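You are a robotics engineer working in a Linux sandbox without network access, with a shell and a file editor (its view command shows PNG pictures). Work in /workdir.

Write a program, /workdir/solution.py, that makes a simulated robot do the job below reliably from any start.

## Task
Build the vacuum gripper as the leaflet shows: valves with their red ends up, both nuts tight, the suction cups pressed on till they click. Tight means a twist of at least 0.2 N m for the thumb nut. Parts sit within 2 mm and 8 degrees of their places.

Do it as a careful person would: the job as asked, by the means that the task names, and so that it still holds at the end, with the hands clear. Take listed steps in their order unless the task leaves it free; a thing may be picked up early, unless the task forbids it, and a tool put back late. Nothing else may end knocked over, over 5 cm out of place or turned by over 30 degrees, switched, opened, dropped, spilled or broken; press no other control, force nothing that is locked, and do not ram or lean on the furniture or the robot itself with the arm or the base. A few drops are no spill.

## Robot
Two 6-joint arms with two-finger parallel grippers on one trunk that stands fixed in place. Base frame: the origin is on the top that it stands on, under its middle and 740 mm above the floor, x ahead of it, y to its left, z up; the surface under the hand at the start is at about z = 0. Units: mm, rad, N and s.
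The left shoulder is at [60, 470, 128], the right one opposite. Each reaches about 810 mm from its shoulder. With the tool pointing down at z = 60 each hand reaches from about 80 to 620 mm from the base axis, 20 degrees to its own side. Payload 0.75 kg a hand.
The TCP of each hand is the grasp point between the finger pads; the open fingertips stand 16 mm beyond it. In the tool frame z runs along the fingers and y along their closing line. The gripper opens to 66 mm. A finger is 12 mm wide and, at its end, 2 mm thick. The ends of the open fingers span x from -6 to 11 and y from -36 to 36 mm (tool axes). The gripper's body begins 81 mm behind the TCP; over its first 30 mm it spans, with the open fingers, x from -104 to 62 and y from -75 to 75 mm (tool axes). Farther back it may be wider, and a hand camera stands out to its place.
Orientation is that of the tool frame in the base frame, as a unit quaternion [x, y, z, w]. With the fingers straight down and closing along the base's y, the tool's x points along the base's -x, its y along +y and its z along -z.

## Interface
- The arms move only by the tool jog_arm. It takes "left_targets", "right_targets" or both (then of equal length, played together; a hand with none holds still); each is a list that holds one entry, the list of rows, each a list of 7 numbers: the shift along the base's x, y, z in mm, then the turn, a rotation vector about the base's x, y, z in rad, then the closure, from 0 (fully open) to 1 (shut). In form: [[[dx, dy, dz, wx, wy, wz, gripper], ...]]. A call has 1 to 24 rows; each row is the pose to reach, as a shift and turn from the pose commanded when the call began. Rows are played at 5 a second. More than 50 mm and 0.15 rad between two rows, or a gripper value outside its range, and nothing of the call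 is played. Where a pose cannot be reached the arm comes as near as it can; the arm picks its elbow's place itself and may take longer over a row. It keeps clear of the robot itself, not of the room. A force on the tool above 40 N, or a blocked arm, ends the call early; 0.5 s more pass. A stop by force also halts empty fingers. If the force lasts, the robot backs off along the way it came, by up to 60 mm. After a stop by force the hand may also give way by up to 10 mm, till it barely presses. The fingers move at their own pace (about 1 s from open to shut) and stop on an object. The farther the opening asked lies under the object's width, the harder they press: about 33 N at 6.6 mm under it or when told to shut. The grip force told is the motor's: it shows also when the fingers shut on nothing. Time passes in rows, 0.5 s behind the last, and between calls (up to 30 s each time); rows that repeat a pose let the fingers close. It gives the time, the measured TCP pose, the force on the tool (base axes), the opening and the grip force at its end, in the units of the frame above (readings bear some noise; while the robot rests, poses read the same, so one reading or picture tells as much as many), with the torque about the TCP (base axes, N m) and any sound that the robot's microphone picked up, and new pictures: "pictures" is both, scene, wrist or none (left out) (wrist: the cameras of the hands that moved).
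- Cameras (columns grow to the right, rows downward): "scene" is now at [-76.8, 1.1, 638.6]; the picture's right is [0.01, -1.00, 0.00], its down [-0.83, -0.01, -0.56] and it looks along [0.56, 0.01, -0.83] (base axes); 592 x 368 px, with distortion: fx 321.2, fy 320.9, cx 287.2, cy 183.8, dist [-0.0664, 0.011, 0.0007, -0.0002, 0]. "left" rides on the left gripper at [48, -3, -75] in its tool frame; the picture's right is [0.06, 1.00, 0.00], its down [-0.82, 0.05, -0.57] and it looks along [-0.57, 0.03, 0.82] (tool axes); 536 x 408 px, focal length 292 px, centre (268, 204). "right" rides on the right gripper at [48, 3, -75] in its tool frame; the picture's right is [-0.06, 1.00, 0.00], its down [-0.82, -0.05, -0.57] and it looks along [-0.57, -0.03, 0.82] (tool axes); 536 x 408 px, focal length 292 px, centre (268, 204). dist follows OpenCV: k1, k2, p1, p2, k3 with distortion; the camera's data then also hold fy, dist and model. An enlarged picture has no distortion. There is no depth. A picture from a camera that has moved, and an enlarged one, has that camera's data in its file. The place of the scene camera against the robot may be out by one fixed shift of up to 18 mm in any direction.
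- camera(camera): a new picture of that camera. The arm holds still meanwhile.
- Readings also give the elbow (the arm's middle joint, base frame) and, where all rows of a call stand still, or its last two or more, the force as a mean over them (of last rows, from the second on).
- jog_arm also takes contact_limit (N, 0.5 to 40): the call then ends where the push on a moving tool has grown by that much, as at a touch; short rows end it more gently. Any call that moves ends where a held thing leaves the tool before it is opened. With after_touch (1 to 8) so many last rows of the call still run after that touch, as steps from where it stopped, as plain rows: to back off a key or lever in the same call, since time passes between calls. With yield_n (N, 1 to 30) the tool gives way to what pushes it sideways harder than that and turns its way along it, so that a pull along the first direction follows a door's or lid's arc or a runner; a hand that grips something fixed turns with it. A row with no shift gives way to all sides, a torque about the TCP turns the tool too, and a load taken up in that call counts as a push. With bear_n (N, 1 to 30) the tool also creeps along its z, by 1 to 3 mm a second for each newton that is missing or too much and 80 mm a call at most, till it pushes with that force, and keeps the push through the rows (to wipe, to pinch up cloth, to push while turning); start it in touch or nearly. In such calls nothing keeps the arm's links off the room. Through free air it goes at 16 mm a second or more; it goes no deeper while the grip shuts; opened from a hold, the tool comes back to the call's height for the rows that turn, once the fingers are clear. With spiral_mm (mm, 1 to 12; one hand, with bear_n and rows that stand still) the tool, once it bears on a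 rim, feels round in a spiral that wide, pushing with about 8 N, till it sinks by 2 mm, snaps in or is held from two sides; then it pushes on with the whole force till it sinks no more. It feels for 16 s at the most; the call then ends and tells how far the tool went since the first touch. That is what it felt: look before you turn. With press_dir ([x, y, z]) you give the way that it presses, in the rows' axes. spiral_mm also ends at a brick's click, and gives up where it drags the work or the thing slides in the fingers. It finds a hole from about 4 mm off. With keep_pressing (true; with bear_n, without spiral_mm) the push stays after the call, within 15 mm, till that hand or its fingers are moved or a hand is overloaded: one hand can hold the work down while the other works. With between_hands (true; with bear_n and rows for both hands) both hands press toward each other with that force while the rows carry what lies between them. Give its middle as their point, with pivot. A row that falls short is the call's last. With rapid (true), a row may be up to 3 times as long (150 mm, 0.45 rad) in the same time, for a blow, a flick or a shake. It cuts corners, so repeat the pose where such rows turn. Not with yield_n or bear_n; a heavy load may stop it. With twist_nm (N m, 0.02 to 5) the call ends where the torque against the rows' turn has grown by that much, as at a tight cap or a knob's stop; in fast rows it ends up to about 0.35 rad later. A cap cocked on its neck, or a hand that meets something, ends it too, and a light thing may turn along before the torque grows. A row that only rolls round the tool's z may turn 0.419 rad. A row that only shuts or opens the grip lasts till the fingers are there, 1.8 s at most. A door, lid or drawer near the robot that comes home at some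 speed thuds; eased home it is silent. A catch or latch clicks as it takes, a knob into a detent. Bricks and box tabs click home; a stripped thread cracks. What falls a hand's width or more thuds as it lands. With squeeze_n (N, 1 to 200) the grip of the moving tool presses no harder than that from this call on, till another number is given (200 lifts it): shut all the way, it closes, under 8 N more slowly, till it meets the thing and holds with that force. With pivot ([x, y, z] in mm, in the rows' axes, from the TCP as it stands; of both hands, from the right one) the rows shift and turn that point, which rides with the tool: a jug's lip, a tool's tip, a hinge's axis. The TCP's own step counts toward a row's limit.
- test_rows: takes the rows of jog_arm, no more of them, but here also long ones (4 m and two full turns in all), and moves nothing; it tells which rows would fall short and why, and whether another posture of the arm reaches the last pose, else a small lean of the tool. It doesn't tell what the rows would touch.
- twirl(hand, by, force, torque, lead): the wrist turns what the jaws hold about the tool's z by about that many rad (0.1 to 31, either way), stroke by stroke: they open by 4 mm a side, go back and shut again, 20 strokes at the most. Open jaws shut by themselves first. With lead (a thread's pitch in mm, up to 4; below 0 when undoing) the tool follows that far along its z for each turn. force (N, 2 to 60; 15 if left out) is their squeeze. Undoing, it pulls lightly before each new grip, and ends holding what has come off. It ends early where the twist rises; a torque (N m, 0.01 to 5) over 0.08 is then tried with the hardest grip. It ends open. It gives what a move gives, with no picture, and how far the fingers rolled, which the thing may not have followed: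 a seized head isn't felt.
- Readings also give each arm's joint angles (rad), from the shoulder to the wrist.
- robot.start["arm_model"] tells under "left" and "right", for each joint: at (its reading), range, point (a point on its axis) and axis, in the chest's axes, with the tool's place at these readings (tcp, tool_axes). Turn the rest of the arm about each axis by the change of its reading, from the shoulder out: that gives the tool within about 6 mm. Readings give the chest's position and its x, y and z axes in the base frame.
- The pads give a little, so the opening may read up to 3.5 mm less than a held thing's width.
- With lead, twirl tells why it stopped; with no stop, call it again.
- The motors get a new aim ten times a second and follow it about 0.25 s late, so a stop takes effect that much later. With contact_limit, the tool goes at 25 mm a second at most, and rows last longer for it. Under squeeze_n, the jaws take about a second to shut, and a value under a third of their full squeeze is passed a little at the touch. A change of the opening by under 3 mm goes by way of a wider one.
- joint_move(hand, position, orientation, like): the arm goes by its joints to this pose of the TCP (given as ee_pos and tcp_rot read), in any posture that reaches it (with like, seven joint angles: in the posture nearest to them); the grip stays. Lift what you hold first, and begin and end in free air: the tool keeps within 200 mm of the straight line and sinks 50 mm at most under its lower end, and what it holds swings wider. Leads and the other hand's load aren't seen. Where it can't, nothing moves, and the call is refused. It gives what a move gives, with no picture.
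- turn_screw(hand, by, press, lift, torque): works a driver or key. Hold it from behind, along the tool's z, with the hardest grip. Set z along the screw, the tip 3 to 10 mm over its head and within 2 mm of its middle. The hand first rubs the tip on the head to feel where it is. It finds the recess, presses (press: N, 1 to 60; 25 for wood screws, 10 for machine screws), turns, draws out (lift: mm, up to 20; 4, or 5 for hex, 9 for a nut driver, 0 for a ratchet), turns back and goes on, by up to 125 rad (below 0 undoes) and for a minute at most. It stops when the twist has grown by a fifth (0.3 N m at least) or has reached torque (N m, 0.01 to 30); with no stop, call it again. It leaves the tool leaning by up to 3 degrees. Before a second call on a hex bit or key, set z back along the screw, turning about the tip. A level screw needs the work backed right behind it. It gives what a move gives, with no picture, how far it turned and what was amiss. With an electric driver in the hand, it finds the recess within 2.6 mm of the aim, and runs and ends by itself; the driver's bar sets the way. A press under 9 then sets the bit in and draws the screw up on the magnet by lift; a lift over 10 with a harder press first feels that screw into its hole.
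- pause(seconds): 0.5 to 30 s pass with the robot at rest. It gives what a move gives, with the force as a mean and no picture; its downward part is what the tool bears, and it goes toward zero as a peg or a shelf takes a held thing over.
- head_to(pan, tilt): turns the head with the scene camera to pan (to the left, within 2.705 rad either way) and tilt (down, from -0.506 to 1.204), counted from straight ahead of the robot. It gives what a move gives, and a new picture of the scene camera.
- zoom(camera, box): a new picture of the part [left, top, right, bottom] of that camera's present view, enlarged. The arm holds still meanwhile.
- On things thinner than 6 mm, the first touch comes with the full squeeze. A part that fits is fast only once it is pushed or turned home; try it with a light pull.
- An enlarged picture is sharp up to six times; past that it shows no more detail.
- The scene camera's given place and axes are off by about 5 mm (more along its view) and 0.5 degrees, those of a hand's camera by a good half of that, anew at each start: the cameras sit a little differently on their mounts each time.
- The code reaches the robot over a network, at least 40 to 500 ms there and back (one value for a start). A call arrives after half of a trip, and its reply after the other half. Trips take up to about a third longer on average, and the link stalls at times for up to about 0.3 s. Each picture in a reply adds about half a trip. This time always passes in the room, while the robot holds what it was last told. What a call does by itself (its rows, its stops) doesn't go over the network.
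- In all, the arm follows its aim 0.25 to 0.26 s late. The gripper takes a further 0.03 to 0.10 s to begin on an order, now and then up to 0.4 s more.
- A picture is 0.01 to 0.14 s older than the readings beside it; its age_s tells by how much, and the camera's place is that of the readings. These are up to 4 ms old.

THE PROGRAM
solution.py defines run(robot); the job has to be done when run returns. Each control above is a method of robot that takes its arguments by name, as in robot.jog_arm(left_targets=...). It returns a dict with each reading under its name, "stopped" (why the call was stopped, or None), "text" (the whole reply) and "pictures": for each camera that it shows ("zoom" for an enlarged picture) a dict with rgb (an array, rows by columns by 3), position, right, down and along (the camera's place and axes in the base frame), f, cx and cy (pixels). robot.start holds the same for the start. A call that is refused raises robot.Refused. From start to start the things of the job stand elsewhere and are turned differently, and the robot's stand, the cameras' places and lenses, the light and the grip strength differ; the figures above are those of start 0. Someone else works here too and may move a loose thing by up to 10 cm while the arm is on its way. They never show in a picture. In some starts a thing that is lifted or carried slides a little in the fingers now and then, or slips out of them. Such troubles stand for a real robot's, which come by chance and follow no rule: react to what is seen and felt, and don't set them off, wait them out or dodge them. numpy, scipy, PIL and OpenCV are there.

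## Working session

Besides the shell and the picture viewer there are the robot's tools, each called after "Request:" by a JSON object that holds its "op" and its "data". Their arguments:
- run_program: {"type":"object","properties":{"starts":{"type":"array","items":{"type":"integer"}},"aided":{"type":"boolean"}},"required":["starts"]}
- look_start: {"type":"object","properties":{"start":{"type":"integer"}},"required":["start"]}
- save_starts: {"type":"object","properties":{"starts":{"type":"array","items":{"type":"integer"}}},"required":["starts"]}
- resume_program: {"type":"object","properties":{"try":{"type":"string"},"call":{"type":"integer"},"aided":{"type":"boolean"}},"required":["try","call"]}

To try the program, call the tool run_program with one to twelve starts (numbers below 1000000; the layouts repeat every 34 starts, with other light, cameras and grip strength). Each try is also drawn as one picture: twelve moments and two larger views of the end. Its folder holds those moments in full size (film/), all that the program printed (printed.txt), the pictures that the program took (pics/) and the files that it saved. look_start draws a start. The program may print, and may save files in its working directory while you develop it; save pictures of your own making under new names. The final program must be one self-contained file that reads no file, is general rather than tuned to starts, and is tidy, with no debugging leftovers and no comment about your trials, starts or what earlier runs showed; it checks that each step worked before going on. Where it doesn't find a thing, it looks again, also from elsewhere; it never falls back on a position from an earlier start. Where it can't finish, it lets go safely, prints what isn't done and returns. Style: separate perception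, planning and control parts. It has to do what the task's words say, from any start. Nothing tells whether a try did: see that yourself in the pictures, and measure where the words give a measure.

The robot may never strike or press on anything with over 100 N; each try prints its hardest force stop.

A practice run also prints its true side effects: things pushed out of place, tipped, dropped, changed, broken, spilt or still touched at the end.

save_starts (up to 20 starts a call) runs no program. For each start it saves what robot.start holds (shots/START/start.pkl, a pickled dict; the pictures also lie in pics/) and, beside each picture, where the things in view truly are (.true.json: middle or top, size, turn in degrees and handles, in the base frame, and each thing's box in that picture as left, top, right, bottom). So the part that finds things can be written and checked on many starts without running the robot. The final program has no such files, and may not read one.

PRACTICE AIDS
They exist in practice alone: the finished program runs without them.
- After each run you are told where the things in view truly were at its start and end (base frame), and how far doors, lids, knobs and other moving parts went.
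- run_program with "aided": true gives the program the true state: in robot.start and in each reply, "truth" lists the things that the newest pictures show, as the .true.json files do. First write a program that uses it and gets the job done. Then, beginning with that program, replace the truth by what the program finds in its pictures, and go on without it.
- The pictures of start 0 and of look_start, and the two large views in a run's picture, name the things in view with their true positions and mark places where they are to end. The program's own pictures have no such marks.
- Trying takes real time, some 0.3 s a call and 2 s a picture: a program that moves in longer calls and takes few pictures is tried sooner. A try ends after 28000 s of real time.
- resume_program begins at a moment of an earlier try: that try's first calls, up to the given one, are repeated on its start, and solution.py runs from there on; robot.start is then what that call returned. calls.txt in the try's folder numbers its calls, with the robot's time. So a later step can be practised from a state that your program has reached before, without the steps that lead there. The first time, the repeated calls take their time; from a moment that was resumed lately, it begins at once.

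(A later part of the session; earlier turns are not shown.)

```bash
cd /workdir; cat src/d_planning*
```

```text
# ======================================================================================
# Planning
# ======================================================================================

FINGERS_DOWN = np.diag([-1.0, 1.0, -1.0])
STRETCHES = 0.34, 0.985     # the least and the most, as shares of the straight arm
HOVER = 40.0                # of the hand over the place where it takes a part
FINGER_GAPS = {7.0: 0.0, 4.0: 2.0, 2.5: 6.0}    # on each side of a part to be taken, and their costs
RELEASE_GAP = 3.0           # on each side of a part that they let go
SEATING_TILT = 0.62         # the most that the fingers lean on a part that goes into its seat
STEEPEST_SLANT = 0.52       # of the line along which the fingers close
TILTS = np.radians([0, 8, -8, 16, -16, 24, -24, 32, -32])
TURNING_TILTS = np.radians(np.outer((40, 47, 62, 75, 90, 105, 120, 135, 142, 180), (1, -1)).ravel())
SIDESTEPS = [about_z(k * np.pi / 4) @ (aside, 0, up)
             for aside in (7, 14, 24) for up in (24, 3) for k in range(8)]


class Setback(Exception):
    """A step has not gone as planned."""


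def tool_down(position, yaw, tilt=0.0):
    """The fingers point down and close across `yaw`; a tilt makes them point along it."""
    return pose_of(position, about_z(yaw) @ FINGERS_DOWN @ about_y(-tilt))


FINGER_POINTS = np.concatenate([surface_points(corners, 6.0) for corners in whole_fingers(0.01)])
BODY_POINTS = np.concatenate([surface_points(corners, 20.0) for corners in HAND_BODY])


def hand_points(opening):
    aside = np.sign(FINGER_POINTS) * (0, min(opening, FULL_OPENING) / 2, 0)
    return np.r_[FINGER_POINTS + aside, BODY_POINTS]


def posture_cost(model, tool):
    """How awkward a pose is for an arm; infinite if the arm can't work there."""
    kinematics, joints = model.kinematics, model.joints_for(tool)
    if joints is None or joints[4] < 0.3 or (
            np.minimum(joints - kinematics.limits[:, 0], kinematics.limits[:, 1] - joints).min()
            < 0.12):
        return np.inf
    stretch = np.cos((joints[2] - kinematics.bend) / 2)
    if not STRETCHES[0] < stretch < STRETCHES[1]:
        return np.inf
    return (30 * max(stretch - 0.92, 0.42 - stretch, 0) + 0.15 * abs(joints[5])
            + 0.5 * abs(joints[3]))


def remoteness(model, point):
    """A rough measure of how hard it is for an arm to work at a point."""
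    return (max(length(point[:2] - model.kinematics.shoulder[:2]) - 500, 0) / 100) ** 2


@dataclass
class Hold:
    """One way to hold a part: the tool's pose in the part's frame, the width between the
    fingers, and a cost if they hold it less surely."""
    tool: np.ndarray
    width: float
    cost: float = 0.0

    @property
    def tilt(self):
        return np.pi - lean_of(self.tool)


def top_holds(kind):
    """The holds in which a part can go into its seat. The gasket may lie flat on something."""
    depths = (kind.grip_depth, 5.0, 2.5) if kind is GASKET else (kind.grip_depth,)
    for depth, tilt, (side, width) in itertools.product(depths, TILTS, enumerate(kind.widths)):
        level = kind.height - depth + 4 * abs(np.sin(tilt))
        aside = (kind is not NUT) * PAD_MIDDLE + 4 * np.sin(tilt)
        yield Hold(tool_down((0, 0, level), np.pi / 2 * (1 - side), tilt)
                   @ pose_of((-aside, 0, -FINGERTIP)), width, 2 * (kind.grip_depth - depth))


def side_holds(kind, tilts):
    """The fingers lean far on a part, and take it by its waist or by its collar."""
    grips = [(kind.waist, side, width) for side, width in enumerate(kind.widths)]
    for tilt in tilts:
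        by_collar = [(level, 0, kind.collar) for level in (3.5, 7.5) if kind.collar and abs(tilt) > 1]
        for level, side, width in grips + by_collar:
            tool = tool_down((0, 0, level), np.pi / 2 * (1 - side), tilt)
            beyond = min(0.25 * min(width, *kind.widths), 9)
            yield Hold(tool @ pose_of((-PAD_MIDDLE, 0, beyond - FINGERTIP)), width)
            if beyond > 4:
                yield Hold(tool @ pose_of((-PAD_MIDDLE, 0, 3 - FINGERTIP)), width, 2.5)


def end_holds(kind):
    """The fingers take a lying part by its two ends."""
    spins = [0] if kind.is_round else np.arange(12) * np.pi / 12
    for spin, side in itertools.product(spins, () if kind.has_thin_rim else (-1, 1)):
        tool = upright(0, 0, kind.height / 2, spin) @ pose_of(turn=(side * np.pi / 2, 0, 0))
        yield Hold(tool @ pose_of((-PAD_MIDDLE, 0, 4 - FINGERTIP)), kind.height)


def like_poses(kind, pose):
    """The poses in which a part looks the same."""
    count = 24 if kind.is_round else 2
    ends = [pose] + [pose @ pose_of((0, 0, kind.height), (np.pi, 0, 0))] * kind.is_reversible
    return [end @ upright(0, 0, 0, 2 * np.pi * k / count) for end in ends for k in range(count)]


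def best_stance(model, hold, poses, gap, obstacles, bound=COLLISION, roll=None):
    """The cost and the pose, among the given ones of a part, in which an arm best holds it.
    The hand must be able to rise from there, and should need to turn little from `roll`."""
    options = []
    for pose in poses:
        tool = pose @ hold.tool
        slant = abs(tool[2, 1])
        if slant < STEEPEST_SLANT and tool[2, 2] < -0.55:
            cost = posture_cost(model, shifted(tool, (0, 0, 30))) + 15 * slant
            if cost < bound:
                cost += posture_cost(model, tool)
            if cost < bound:
                turn = 0 if roll is None else abs(model.joints_for(tool)[5] - roll)
                options.append((cost + 0.2 * turn, pose))
    best, points = (bound, None), hand_points(hold.width + 2 * gap)
    for cost, pose in sorted(options, key=lambda option: option[0]):
        if cost < best[0]:
            cost += obstacles.crowding(carry(pose @ hold.tool, points))
            best = min(best, (cost, pose), key=lambda option: option[0])
    return best


def plan_sidestep(points, obstacles):
    """The step that takes points out from under something, so that they can rise, and the room
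    that they have on that way. The step is None if they can rise straight away."""
    def rooms(step):
        way = np.r_[np.linspace(3 * UP, step, 3), np.linspace(step, (*step[:2], HOVER), 9)[1:]]
        return [obstacles.gaps(points + shift).min() for shift in way]

    straight = rooms(3 * UP)
    if min(straight) > min(straight[0], 1.5) - 0.3:
        return None, np.inf
    best = (None, min(straight))
    for step in SIDESTEPS:
        if best[1] < 2.0:
            best = max(best, (step, min(rooms(step)) - 0.03 * length(step[:2])),
                       key=lambda option: option[1])
    return best


@dataclass
class Stroke:
    """The wrist's roll from `first` to `last` over a stud, and the tool's pose at the first."""
    first: float
    last: float
    tool: np.ndarray

    def at(self, roll):
        return self.tool @ upright(0, 0, 0, roll - self.first)


def nut_grip(layout, seat):
    """Where the grasp point stays while the fingers run a nut down its stud."""
    return carry(layout.assembly @ seat.pose, (0, 0, 11 + FINGERTIP))


def plan_stroke(model, layout, seat):
    """The widest free roll of the upright tool over a nut's seat; None if that is too little."""
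    base = tool_down(nut_grip(layout, seat), 0.0)
    obstacles = layout.obstacles(Part(NUT, layout.assembly @ seat.pose))
    joints = model.joints_for(base)
    if joints is None:
        return None
    points, run, widest = hand_points(NUT.widths[0] + 12), [], []
    for roll in np.linspace(-2.4, 2.4, 25):
        tool = base @ upright(0, 0, 0, roll - joints[5])
        free = (posture_cost(model, shifted(tool, (0, 0, 25))) < np.inf
                and obstacles.gaps(carry(tool, points)).min() > 5)
        run = run + [(roll, tool)] if free else []
        widest = max(widest, run, key=len)
    return Stroke(widest[0][0], widest[-1][0], widest[0][1]) if len(widest) > 8 else None


def seated_poses(model, hold, layout, seat):
    """The poses in which an arm can bring a part to its seat in a given hold."""
    pose = layout.assembly @ seat.pose
    if seat.kind is not NUT:
        return like_poses(seat.kind, pose) if hold.tilt < SEATING_TILT else []
    if hold.tilt > 0.06 or length(hold.tool[:2, 3]) > 2.5:
        return []
    stroke = plan_stroke(model, layout, seat)
    if stroke is None:
        return []
    return [pose @ upright(0, 0, 0, yaw_of(stroke.tool) - yaw_of(pose @ hold.tool))]


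def free_spots(models, layout, part, seat, count=6):
    """Open places on the bench near a part, within easy reach of the arm next to its seat."""
    spots = np.array([(x, y, 10.0) for x in range(90, 520, 25) for y in range(-400, 401, 25)])
    giver, taker = (min(models.values(), key=lambda model: length(model.kinematics.shoulder - point))
                    for point in (part.middle, (layout.assembly @ seat.pose)[:3, 3]))
    room = layout.obstacles(part).distances(spots)
    costs = [-min(free, 80) / 25 + COLLISION * (free < 35) + length(spot - part.middle) / 250
             + remoteness(giver, spot) + 8 * remoteness(taker, spot)
             for spot, free in zip(spots, room)]
    chosen = []
    for index in np.argsort(costs):
        spot = spots[index] * (1, 1, 0)
        if (len(chosen) < count and all(length(spot - other) > 50 for other in chosen)
                and all(length((spot - model.kinematics.shoulder)[:2]) > 250
                        for model in models.values())
                and posture_cost(taker, tool_down(spot + 80 * UP, 0.0)) < np.inf):
            chosen.append(spot)
    return chosen


def is_easy_to_turn(model, part, obstacles):
    """Whether the hand can come at a part slantwise to turn it toward standing, with room to
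    spare."""
    tilt = np.radians(40 if part.rest == "lying" else 142)
    poses = like_poses(part.kind, part.pose)
    return any(best_stance(model, hold, poses, 8.0, obstacles, 8.0)[1] is not None
               for hold in side_holds(part.kind, (tilt, -tilt)))


def bench_poses(models, kind, lean, rest, spots, obstacles):
    """The poses with a given lean in which to put a part down. It drops from there to the lean
    `rest`, in which it must stand or be easy to turn."""
    poses = []
    for spot, (pose, resting) in itertools.product(
            spots, zip(leaning_poses(kind, lean), itertools.cycle(leaning_poses(kind, rest)))):
        part = Part(kind, shifted(resting, spot))
        if rest == 0 or any(is_easy_to_turn(model, part, obstacles) for model in models.values()):
            poses += like_poses(kind, shifted(pose, spot))
    return poses


def destinations(models, layout, part, seat):
    """Where a part may go next, best first: to its seat, or to the bench for a new hold.
    Each is a function that gives the part's poses there for an arm and a hold."""
    yield partial(seated_poses, layout=layout, seat=seat)
    kind = part.kind
    if kind in SMALL_KINDS:
        spots, obstacles = free_spots(models, layout, part, seat), layout.obstacles(part)
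        for lean, rest in (0, 0), (0.2, 0), (kind.lying,) * 2, (1.85, kind.lying), (np.pi, np.pi):
            poses = bench_poses(models, kind, lean, rest, spots, obstacles)
            yield lambda model, hold, poses=poses: poses


@dataclass(eq=False)
class Pickup:
    """How an arm takes a part, which it sees as having the pose `source`, for a seat."""
    arm: str
    part: Part
    source: np.ndarray
    hold: Hold
    gap: float
    seat: Seat

    @property
    def tool(self):
        return self.source @ self.hold.tool

    @property
    def open_hand(self):
        return carry(self.tool, hand_points(self.hold.width + 2 * self.gap))


def is_untried(tool, layout):
    return all(length(change[:3]) > 12 or length(change[3:]) > 0.3
               for change in (difference(tool, failed) for failed in layout.failed_grips))


def is_workable(pickup, layout):
    """Whether the hand can get to the part, shut on it and bring it away."""
    part, obstacles = pickup.part, layout.obstacles(pickup.part)
    shut = carry(pickup.tool, hand_points(pickup.hold.width))
    if obstacles.gaps(shut).min() < 0.3 - layout.leeway:
        return False
    loaded = np.r_[shut, carry(pickup.source, part.kind.shape.skin)]
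    return part.kind not in SMALL_KINDS or (
        plan_sidestep(pickup.open_hand, layout.obstacles())[1] > 0.3 - layout.leeway
        and plan_sidestep(loaded, obstacles)[1] > -1.0 - layout.leeway)


def plan_pickup(models, layout, part, seat):
    """The best way to take a part on toward its seat; None if there is none."""
    kind, obstacles = part.kind, layout.obstacles(part)
    sources = like_poses(kind, shifted(part.pose, max(-part.foot, 0) * UP))
    holds = list(top_holds(kind))
    if kind in SMALL_KINDS:
        holds += [*side_holds(kind, TURNING_TILTS), *end_holds(kind)]
    stances = []
    for hold in holds:
        untried = [pose for pose in sources if is_untried(pose @ hold.tool, layout)]
        for name, gap in itertools.product(models, FINGER_GAPS):
            cost, source = best_stance(models[name], hold, untried, gap, obstacles)
            if source is not None:
                lean = max(np.pi - lean_of(source @ hold.tool), min(hold.tilt, SEATING_TILT))
                stances.append((cost + hold.cost + 5 * lean + FINGER_GAPS[gap],
                                Pickup(name, part, source, hold, gap, seat)))
    stances.sort(key=lambda stance: stance[0])
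    workable = cache(partial(is_workable, layout=layout))
    for targets in destinations(models, layout, part, seat):
        bound, best = COLLISION, None
        for cost, pickup in stances:
            if cost < bound:
                model = models[pickup.arm]
                placing, target = best_stance(
                    model, pickup.hold, targets(model, pickup.hold), RELEASE_GAP, obstacles,
                    bound - cost, model.joints_for(pickup.tool)[5])
                if target is not None and workable(pickup):
                    bound, best = cost + placing, pickup
        if best is not None:
            return best
    return None


def plan_next_pickup(models, layout, kind):
    """Shares out the loose parts of a kind among their open seats, and plans for the pair that
    needs the longest reach. Parts that rest on the assembly come before all others.
    None if no hand can take any."""
    parts, seats = [part for part in layout.loose if part.kind is kind], layout.open_seats(kind)
    places = [(layout.assembly @ seat.pose)[:3, 3] for seat in seats]
    effort = np.array([[min(remoteness(model, part.middle) + remoteness(model, place)
                            for model in models.values()) for place in places] for part in parts])
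    blocks = np.array([[length((part.middle - place)[:2]) < 25 for place in places]
                       for part in parts])
    pairs = sorted(zip(*linear_sum_assignment(effort - 100 * blocks)), key=lambda pair: -effort[pair])
    first = [(row, column) for row, column in pairs if layout.bears(parts[row])]
    for row, column in first or pairs:
        pickup = plan_pickup(models, layout, parts[row], seats[column])
        if pickup is not None:
            return pickup
    return None


def plan_hover(model, layout, pickup):
    """Where the open hand waits over a part: if there is room, back along its fingers, so that
    its camera has the part in full view."""
    above = shifted(pickup.tool, HOVER * UP)
    back = shifted(above, -1.25 * HOVER * above[:3, 2] * (1, 1, 0))
    room = layout.obstacles(pickup.part).gaps(carry(back, hand_points(FULL_OPENING))).min()
    return back if room > 8 and posture_cost(model, back) < np.inf else above


@dataclass
class Load:
    """A part in a hand."""
    part: Part              # as it lay before it was taken
    seat: Seat
    taken_at: np.ndarray    # the tool's pose
    held: np.ndarray        # its pose in the tool's frame
    width: float
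    opening: float          # as read when it was taken
    tries: int = 0          # to bring it over its place
    misses: int = 0         # of its seat
    may_seat: bool = True   # otherwise it is to be put down again

    @property
    def hold(self):
        return Hold(inverse(self.held), self.width)


def plan_placing(models, arm, layout, load, roll):
    """Where an arm puts its load: whether in its seat, and in what pose.
    If there is no better place, the hand goes back to where it took the part."""
    obstacles, part, hold = layout.obstacles(), load.part, load.hold
    for rank, targets in enumerate(destinations(models, layout, part, load.seat)):
        if rank > 0 or load.may_seat:
            _, target = best_stance(models[arm], hold, targets(models[arm], hold), RELEASE_GAP,
                                    obstacles, roll=roll)
            if target is not None:
                return rank == 0, target
    back = Part(part.kind, load.taken_at @ load.held)
    return False, shifted(back.pose, (part.foot - back.foot) * UP)


def plan_view(models, layout, point, distance):
    """The arm and the tool's pose with which to look at a point ahead of the fingers, from as
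    near above as will do."""
    best, obstacles = (COLLISION, None, None), layout.obstacles()
    screens = Obstacles([layout.trunk] + layout.furniture, [])
    for tilt, farther in itertools.product(TILTS[TILTS >= 0], (1.0, 1.7)):
        hold = Hold(tool_down((0, 0, 0), 0, tilt) @ pose_of(np.array((0.3, 0, -1)) * farther * distance),
                    FULL_OPENING, 5 * tilt + 4 * (farther - 1))
        for name, model in models.items():
            sight = np.linspace(0.1, 1, 10)[:, None] * (hold.tool @ model.mount)[:3, 3]
            poses = [pose for pose in (upright(*point, k * np.pi / 6) for k in range(12))
                     if screens.distances(carry(pose, sight)).min() > 0]
            cost, pose = best_stance(model, hold, poses, 0, obstacles, best[0] - hold.cost)
            if pose is not None:
                best = (cost + hold.cost, name, pose @ hold.tool)
    return best[1:]


def within_reach(model, tool):
    """The joints for a pose, drawn in toward the shoulder as far as the arm's length needs."""
    inward = unit((model.kinematics.shoulder - tool[:3, 3]) * (1, 1, 0))
    for distance in range(0, 400, 4):
        joints = model.joints_for(shifted(tool, distance * inward))
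        if joints is not None and np.cos((joints[2] - model.kinematics.bend) / 2) < 0.993:
            return joints
    raise Setback("a pose lies beyond the arm's reach")


def straight_path(model, start, goal, step, turn_step=0.1):
    """Joints along a straight line of the tool."""
    change = difference(goal, start)
    count = int(max(length(change[:3]) / step, length(change[3:]) / turn_step)) + 1
    return [within_reach(model, between(start, goal, k / count)) for k in range(1, count + 1)]


def sweep(model, start, goal, step):
    """Poses along an even turn of the joints, at an evenly changing height."""
    first, last = within_reach(model, start), within_reach(model, goal)
    count = max(1.2 * length(goal[:3, 3] - start[:3, 3]) / step, abs(last - first).max() / 0.1)
    poses = []
    for share in np.linspace(0, 1, int(np.ceil(count)) + 1)[1:]:
        poses.append(model.tool(first + share * (last - first)))
        poses[-1][2, 3] = start[2, 3] + share * (goal[2, 3] - start[2, 3])
    return poses


def drawn_in(model, tool, radius):
    """The pose, shifted so that the wrist is no farther from the waist's axis than the radius."""
    outward = (carry(tool, (0, 0, -model.kinematics.hand)) - model.kinematics.shoulder) * (1, 1, 0)
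    return shifted(tool, -max(length(outward) - radius, 0) * unit(outward))


def plan_route(model, joints, goal, points, obstacles, step):
    """Joints along a way that rises, crosses over everything and comes down on the goal; where
    something stands too high, the arm draws in first. `points` lie on the hand and its load."""
    start, path = model.tool(joints), []
    sidestep, _ = plan_sidestep(carry(start, points), obstacles)
    if sidestep is not None:
        trace("   sidestep out", sidestep, _)
        lifted, start = shifted(start, 3 * UP), shifted(start, sidestep)
        path = straight_path(model, lifted, start, 4.0)
    hangs = max(pose[2, 3] - carry(pose, points)[:, 2].min() for pose in (start, goal))
    best = (-np.inf, None, None)
    for level, radius in itertools.product((60, 80, 105, 150), (np.inf, 450, 370, 290)):
        first, last = (shifted(pose, max(level + hangs - pose[2, 3], 0) * UP)
                       for pose in (start, goal))
        corners = first, drawn_in(model, first, radius), drawn_in(model, last, radius), last
        across = [first] + [pose for leg in itertools.pairwise(corners)
                            for pose in sweep(model, *leg, step)]
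        rooms = [obstacles.gaps(carry(pose, points)).min() for pose in across]
        if min(rooms) > best[0] + 1:
            best = (min(rooms), rooms[0], across)
        if min(rooms) >= 17:
            break
    room, room_at_start, across = best
    trace("   route", room, room_at_start) if room < 12 else 0
    if room < min(room_at_start, 0) - 2:
        raise Setback("there is no free way for the hand")
    return (path + straight_path(model, start, across[0], 8.0 if path else step)
            + [within_reach(model, pose) for pose in across[1:]]
            + straight_path(model, across[-1], goal, 0.6 * step))
```

```bash
cd /workdir; cat src/e_control*
```

```text
# ======================================================================================
# Control
# ======================================================================================

class Arm:
    """Moves one arm to true poses, making up for the friction and the sag of its joints."""
    MOST_ROWS = 24

    def __init__(self, robot, name):
        self.robot, self.name = robot, name
        start = robot.start
        self.kinematics = Kinematics(start["arm_model"][name], np.array(start[f"{name}_ee_pos"]))
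        self.clicked = False
        self.read(start)
        self.command = self.kinematics.forward(self.joints)
        picture = Picture(start["pictures"][name])
        self.tone = picture.tone
        self.model = ArmModel(self.kinematics, inverse(self.command) @ picture.read_pose)
        self.slack = np.zeros(6)    # -1 to 1: how far each joint's friction is wound up
        self.closure = 0.0
        self.load = None
        self.parked = False

    def read(self, reply):
        joints = self.kinematics.from_reading(reply[f"{self.name}_joint angles"])
        jacobian = self.kinematics.jacobian(joints)[:3]
        miss = reply[f"{self.name}_ee_pos"] - self.kinematics.forward(joints)[:3, 3]
        self.joints = joints + jacobian.T @ np.linalg.solve(jacobian @ jacobian.T + 1e5 * np.eye(3),
                                                            miss)
        self.opening = reply[f"{self.name}_gripper_width"]
        self.force = np.array(reply[f"{self.name}_ft_force"])
        self.twist = -self.kinematics.forward(joints)[:3, 2] @ reply[f"{self.name}_moment"]
        self.clicked |= any(line.startswith("heard") and ("snap" in line or "click" in line)
                            for line in reply.get("text", "").splitlines())
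        self.reply = reply  # dev

    @property
    def tool(self):
        return self.model.tool(self.joints)

    def _sag_and_play(self, joints):
        load = self.kinematics.weight_torques(joints)
        return (-0.0022 * load * (0, 1, 1, 0, 0, 0),
                np.array([0.002, 0.004 + 0.0014 * abs(load[1]), 0.008, 0.0023, 0.003, 0.0023]))

    def _aim(self, joints, slack):
        """The pose to command so that the joints come to rest at the given readings."""
        sag, play = self._sag_and_play(joints)
        return joints + sag + play * slack

    def jog(self, rows, **options):
        """Plays rows of shifts and turns from the commanded pose. Tells why it was stopped."""
        targets = [[*map(float, row), self.closure] for row in rows]
        reply = self.robot.jog_arm(**{f"{self.name}_targets": [targets]}, **options)
        self.read(reply)
        self.command = pose_of(self.command[:3, 3] + rows[-1][:3],
                               pose_of(turn=rows[-1][3:])[:3, :3] @ self.command[:3, :3])
        if reply["stopped"]:
            self.command, self.slack = self.kinematics.forward(self.joints), np.zeros(6)
        return reply["stopped"]

    def follow(self, path):
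        """Goes along a list of joint readings."""
        aim = self._aim(self.joints, self.slack)
        self.command, self.parked = self.kinematics.forward(aim), False
        aims, joints, slack = [], self.joints, self.slack
        for point in path:
            slack = np.clip(slack + (point - joints) / 0.001, -1, 1)
            goal = self._aim(point, slack)
            step = difference(self.kinematics.forward(goal), self.kinematics.forward(aim))
            count = int(max(length(step[:3]) / 46, length(step[3:]) / 0.125)) + 1
            aims += list(np.linspace(aim, goal, count + 1)[1:])
            aim, joints = goal, point
        for batch in np.array_split(aims, -(-len(aims) // self.MOST_ROWS)):
            stopped = self.jog([difference(self.kinematics.forward(aim), self.command)
                                for aim in batch])
            if stopped:
                raise Setback(f"the {self.name} arm was stopped: {stopped}")
        sag, play = self._sag_and_play(self.joints)
        self.slack = np.clip(0.5 * slack + 0.5 * (aim - sag - self.joints) / play, -1, 1)

    def move(self, goal, step=15.0):
        """Goes straight to a pose of the tool, by `step` mm a row."""
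        self.follow(straight_path(self.model, self.tool, goal, step))

    def rise(self, height, step=15.0):
        self.move(shifted(self.tool, height * UP), step)

    def height_over(self, goal):
        return self.tool[2, 3] - goal[2, 3]

    def settle(self, goal, sideways=0.7, upward=1.5):
        """Corrects the tool's pose until it is near enough to the goal, or presses on something."""
        for _ in range(5):
            miss = difference(self.tool, goal)
            if (self.force[2] > 12 or length(self.force) > 22) and self.force @ miss[:3] > 0:
                trace("   settle pressed", self.force, miss[:3])
                break
            if length(miss[:2]) < sideways and abs(miss[2]) < upward and length(miss[3:]) < 0.008:
                break
            self.move(goal, 8.0)

    def lower(self, goal, lowest, force, step=3.0):
        """Goes down over a pose in short moves, until it is `lowest` above it, something clicks,
        the fingers move or something holds it up against the force. Gives the height left."""
        self.clicked, stalls, opening = False, 0, self.opening
        height = self.height_over(goal)
        while (height > lowest and not self.clicked and abs(self.opening - opening) < 1.5
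               and stalls < (1 if self.force[2] > force else 5)):
            aim = max(height - step, lowest - 1.5)
            self.move(shifted(goal, aim * UP), step)
            stalls = stalls + 1 if self.height_over(goal) > (height + aim) / 2 else 0
            height = self.height_over(goal)
            trace("     lower", difference(self.tool, goal)[:3], self.reply[self.name + "_ft_force"], self.opening, stalls)
        return height

    def descend(self, goal, sidestep, sideways):
        """Feels its way down to a pose, if need be from beside it. Tells whether it got there."""
        beside = shifted(goal, 3 * UP if sidestep is None else sidestep)
        above = shifted(beside, (HOVER - 8 + goal[2, 3] - beside[2, 3]) * UP)
        self.move(shifted(above, 8 * UP))
        self.settle(above, 1.5, 4.0)
        if self.lower(beside, 1.5, 8.0, 8.0) > 4:
            return False
        self.move(goal, 4.0)
        self.settle(goal, sideways, 1.2)
        return length(difference(self.tool, goal)[:3]) < 5

    def is_held_down(self):
        """Pulls up lightly. Tells whether what is in the hand is fast; if not, the hand rises."""
        start = self.tool
        for _ in range(3):
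            before = self.tool
            self.rise(4.5, 4.5)
            trace("     pulled", self.height_over(before), self.force[2])
            if self.force[2] < -6 and self.height_over(before) < 2.7:
                return True
        return self.height_over(start) < 2

    def roll(self, angle, place, **options):
        """Rolls the hand fast about its own axis while it makes for a place. That shakes the
        joints free of their friction. Tells why it was stopped."""
        shift = self._resting_command() + place - self.tool[:3, 3] - self.command[:3, 3]
        count = min(int(max(abs(angle) / 0.4, length(shift) / 1.8)) + 1, self.MOST_ROWS)
        row = np.r_[shift, angle * self.command[:3, 2]]
        stopped = self.jog([row * k / count for k in range(1, count + 1)], **options)
        self.slack = np.zeros(6)
        if self.closure < 1 and not stopped:
            self.command[:3, 3] = self._resting_command()
        return stopped

    def _resting_command(self):
        return self.kinematics.forward(self._aim(self.joints, 0))[:3, 3]

    def set_opening(self, opening):
        """The fingers go to this opening with the next move."""
        self.closure = float(np.clip(1 - opening / FULL_OPENING, 0, 1))

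    def open_to(self, opening):
        self.set_opening(opening)
        self.jog([np.zeros(6)])

    def grip(self, force, width):
        """Shuts the fingers. Tells whether they have met something of the given width."""
        self.closure = 1.0
        self.jog([np.zeros(6)], squeeze_n=float(force))
        return -4.5 < self.opening - width < 2.0

    def look(self):
        """A picture of the hand's camera, with the fingers left out."""
        picture = Picture(self.robot.camera(camera=self.name)["pictures"][self.name], self.tone)
        picture.pose = self.model.camera(self.joints)
        picture.cover(Shape(whole_fingers(self.opening + 1)), self.tool,
                      22 if self.model.fingers_at is None else 4)
        return picture

    def hide_in(self, picture):
        """Leaves the arm out of a picture of another camera."""
        picture.cover(Shape(bulk=(*whole_fingers(self.opening), *HAND_BODY)), self.tool, 8)
        _, _, points = self.kinematics.links(self.joints)
        cube = block(0, 0, 80, 80, -40, 40)
        picture.cover(Shape(bulk=[np.r_[cube + points[k], cube + points[k + 1]] for k in (1, 2)]),
                      np.eye(4))


class Cell:
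    """Takes the arms about the bench, and keeps the layout up to date with the cameras."""
    PARKING = 245.0, 0.2, 280.0     # of each hand: distance from its shoulder, bearing, height
    HEAD_POSES = (0.0, 1.0), (0.25, 0.95), (-0.25, 0.95)
    CALIBRATION_VIEWS = ((0, 0.45, 130), (-1.5, 0.1, 110), (0, 0, 90), (1.5, 0, 90),
                         (0.7, -0.3, 110))      # yaw, tilt and distance from the housing

    def __init__(self, robot):
        self.robot = robot
        self.arms = {name: Arm(robot, name) for name in ("left", "right")}
        self.models = {name: arm.model for name, arm in self.arms.items()}
        self.layout = Layout(trunk_shape([arm.kinematics.shoulder for arm in self.arms.values()]))
        self.head_poses = list(self.HEAD_POSES)
        self.scene = None
        self.scene_correction = None
        self.mistaken = []      # sightings that a close look has not borne out

    # ---- moving about

    def travel(self, arm, goal):
        """Takes a hand to a pose, over everything in between, with the other one out of the way."""
        for other in self.arms.values():
            if other is not arm:
                self.park(other)
        change = difference(goal, arm.tool)
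        if length(change[:2]) < 12 and length(change[3:]) < 0.15:
            arm.move(goal)
        else:
            self._cross(arm, goal)

    def park(self, arm):
        if not arm.parked:
            distance, bearing, height = self.PARKING
            x, y, _ = arm.kinematics.shoulder
            bearing *= -np.sign(y)
            self._cross(arm, tool_down((x + distance * np.cos(bearing),
                                        y + distance * np.sin(bearing), height), bearing))
            arm.parked = True

    def _cross(self, arm, goal):
        points, step = hand_points(max(arm.opening, FULL_OPENING * (1 - arm.closure))), 40.0
        if arm.load:
            kind = arm.load.part.kind
            corners = kind.shape.corners[ConvexHull(kind.shape.corners).vertices]
            points = np.r_[points, carry(arm.load.held, surface_points(corners, 12.0))]
            step = 40.0 if kind in SMALL_KINDS else 25.0
        arm.follow(plan_route(arm.model, arm.joints, goal, points, self.layout.obstacles(), step))

    def view_of(self, point, distance):
        """A hand camera's picture of a point; None if no hand gets there."""
        name, pose = plan_view(self.models, self.layout, point, distance)
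        if name is None:
            return None
        self.arms[name].set_opening(FULL_OPENING)
        self.travel(self.arms[name], pose)
        return self.arms[name].look()

    # ---- the scene camera

    def _zoom(self, box):
        box = np.clip(box, 0, np.tile(self.scene.size, 2))
        reply = self.robot.zoom(camera="scene", box=box.tolist())
        return Picture(reply["pictures"]["zoom"], self.scene.tone)

    def _placed(self, picture):
        if self.scene_correction is not None:
            picture.pose = self.scene_correction @ picture.read_pose
        for arm in self.arms.values():
            arm.hide_in(picture)
        return picture

    def overview(self):
        """An enlarged picture of the whole bench, with the arms out of the way."""
        for arm in self.arms.values():
            self.park(arm)
        size = np.tile(self.scene.size, 2)
        return self._placed(stitched([self._zoom(size * (x, y, x + 0.44, y + 0.44))
                                      for x in (0.07, 0.47) for y in (0.13, 0.52)]))

    def close_up(self):
        """An enlarged picture of the assembly."""
        pixels = self.scene.pixel(carry(self.layout.assembly, block(0, 0, 270, 150, 0, 70)))
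        return self._placed(self._zoom(np.r_[pixels.min(axis=0), pixels.max(axis=0)]))

    # ---- getting started

    def calibrate(self):
        """Shows the housing to all cameras, to learn where the hands and the cameras truly are.
        Gives an overview."""
        layout = self.layout
        pan, tilt = self.head_poses[0]
        self.head_poses.append(self.head_poses.pop(0))
        self.scene = Picture(self.robot.head_to(pan=pan, tilt=tilt)["pictures"]["scene"])
        picture = self.overview()
        first = find_anywhere(picture, HOUSING, 0.0)
        if not is_sure(first):
            raise Setback("the housing isn't in view")
        layout.assembly = levelled(picture.pose @ first.view)
        layout.furniture = find_furniture(picture)
        self._calibrate_arms()
        picture = self.overview()
        pose = upright(*(picture.pose @ first.view)[:3, 3], yaw_of(layout.assembly))
        _, fit = fit_part(picture, HOUSING, pose, (12, 12, 12, 0.009, 0.009, 0.009), 8)
        trace("scene", difference(fit.view, first.view) * [1, 1, 1, 57, 57, 57], fit.matched, fit.visible)
        if not is_sure(fit) or length(difference(fit.view, first.view)[:2]) > 4:
            raise Setback("the housing has been moved")
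        self.scene_correction = layout.assembly @ inverse(fit.view) @ inverse(picture.read_pose)
        for view in (picture, self.scene):
            view.pose = self.scene_correction @ view.read_pose
        return picture

    def _calibrate_arms(self):
        layout, shots = self.layout, []
        middle = carry(layout.assembly, (0, 0, RIM_LEVEL))
        for arm in self.arms.values():
            outward = middle - arm.kinematics.shoulder
            for yaw, tilt, distance in self.CALIBRATION_VIEWS:
                pose = tool_down(middle, np.arctan2(outward[1], outward[0]) + yaw, tilt)
                self.travel(arm, pose @ pose_of((0, 0, -distance)))
                shots.append((arm, arm.joints, arm.look()))
        for extent in (60, 15):
            sightings = []
            for arm, joints, picture in shots:
                picture.pose = arm.model.camera(joints)
                fit = find_near(picture, HOUSING, layout.assembly, extent)
                if is_sure(fit, 150):
                    sightings.append((arm.model, joints, fit))
            layout.assembly = calibrate(list(self.models.values()), sightings, layout.assembly)
        for arm in self.arms.values():
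            spots = [find_fingers(picture, arm.model, FULL_OPENING)
                     for owner, _, picture in shots if owner is arm]
            spots = [spot for spot in spots if spot is not None]
            if not spots or sum(model is arm.model for model, _, _ in sightings) < 4:
                raise Setback(f"the {arm.name} hand's camera doesn't see clearly")
            arm.model.fingers_at = np.median(spots, axis=0)
            trace("errors", len(sightings), arm.model.errors * arm.model.LIKELY * np.r_[[57] * 6, [1e3] * 4, 1, 1, 1, [57] * 3], arm.model.finger_shift)

    # ---- finding things

    def survey(self):
        """Takes stock of the bench with the scene camera."""
        layout = self.layout
        picture = self.calibrate() if self.scene_correction is None else self.overview()
        layout.furniture, layout.loose = find_furniture(picture), []
        self._take_stock(picture, (GASKET, PLATE))
        self._find_assembly(without(picture, layout.loose + layout.exposed))
        layout.stands = find_stands(without(picture, layout.built + layout.loose, layout.furniture))
        self._take_stock(picture, SMALL_KINDS)
        trace("survey", " ".join("%s%s%d" % (p.kind.name[:3], "" if p.rest == "upright" else "(" + p.rest + ")", 100 * p.score) for p in layout.loose), len(layout.stands), len(layout.furniture))
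        show("survey", picture, *[(p.kind.shape, picture.view_of(p.pose)) for p in layout.loose + layout.built])

    def _take_stock(self, picture, kinds):
        layout = self.layout
        carried = [arm.load.part.kind for arm in self.arms.values() if arm.load]
        for kind in kinds:
            count = len(layout.open_seats(kind)) - carried.count(kind)
            found = find_parts(picture, kind, layout) if count else []
            least = CLEAR if kind is layout.due else 0.62
            if kind in SMALL_KINDS and sum(part.score > least for part in found) < count:
                found = find_parts(picture, kind, layout, raised=True)
            layout.loose += self._credible(found)[:count]

    def _credible(self, parts):
        """The sightings, which count less for each time that a close look hasn't borne them out."""
        for part in parts:
            part.score -= 0.2 * sum(map(part.is_near, self.mistaken))
        return best_first(part for part in parts if part.score > 0.4)

    def _find_assembly(self, picture):
        layout, top = self.layout, self.layout.top
        if any(length((part.pose - layout.assembly)[:2, 3]) < 90 for part in layout.loose):
            return
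        fit = find_near(picture, top.kind, layout.assembly @ top.pose, 15)
        if not is_sure(fit):
            fit = find_anywhere(picture, top.kind, top.pose[2, 3])
        if not is_sure(fit):
            raise Setback("the assembly isn't in view")
        pose = levelled(picture.pose @ fit.view)
        if top.kind is not HOUSING and abs(wrap(yaw_of(pose) - yaw_of(layout.assembly))) > np.pi / 2:
            pose = pose @ upright(0, 0, 0, np.pi)
        layout.assembly = pose

    def locate_assembly(self, picture, point):
        """Brings the assembly's pose up to date. Gives how far the picture shows a point on it
        to be from where it was expected."""
        layout, top = self.layout, self.layout.top
        picture = without(picture, layout.exposed)
        expected = layout.assembly @ top.pose
        pose, fit = fit_part(picture, top.kind, expected, (2, 2, 2, 0.008, 0.008, 0.012), 9)
        if fit.share < 0.8:
            other = find_near(picture, top.kind, expected, 15, spread=(4, 4, 2, 0.008, 0.008, 0.03))
            if other.matched > fit.matched:
                pose, fit = picture.pose @ other.view, other
        shift = carry(pose @ inverse(expected), point) - point
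        trace("   assembly", shift, round(57 * wrap(yaw_of(pose) - yaw_of(expected)), 2), fit.matched, fit.visible)
        show("assembly", picture, (top.kind.shape, fit.view))
        if fit.share < 0.55:
            raise Setback("the assembly isn't where it was")
        turn = turn_about(point, wrap(yaw_of(pose) - yaw_of(expected)) * UP)
        layout.assembly = shifted(turn @ layout.assembly, shift * (1, 1, 0))
        return shift

    def inspect(self, part, picture):
        """Brings the pose of a loose part up to date from a hand camera's picture."""
        layout = self.layout
        layout.loose.remove(part)
        found = picture and find_again(picture, part, layout)
        if not found:
            self.mistaken.append(part)
            raise Setback(f"the {part.kind.name} isn't where it was seen")
        layout.loose.append(found)
        return found

    def search(self, kind, near):
        """Looks for a kind of part with the hands' cameras, outward from a point. Tells whether
        it has found one."""
        spots = [(x, y, 0) for x in (130, 320, 480) for y in (-400, -200, 0, 200, 400)]
        spots += [(610, y, 0) for y in (-330, 330)]
        spots.sort(key=lambda spot: length(spot - near))
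        for spot in [near * (1, 1, 0), self.layout.assembly[:3, 3]] + spots:
            picture = self.view_of(spot, 150.0)
            found = find_parts(picture, kind, self.layout, raised=True) if picture else []
            found = [part for part in self._credible(found) if part.score > 0.55]
            if found:
                self.layout.loose.append(found[0])
                return True
        self.mistaken = []
        return False
```

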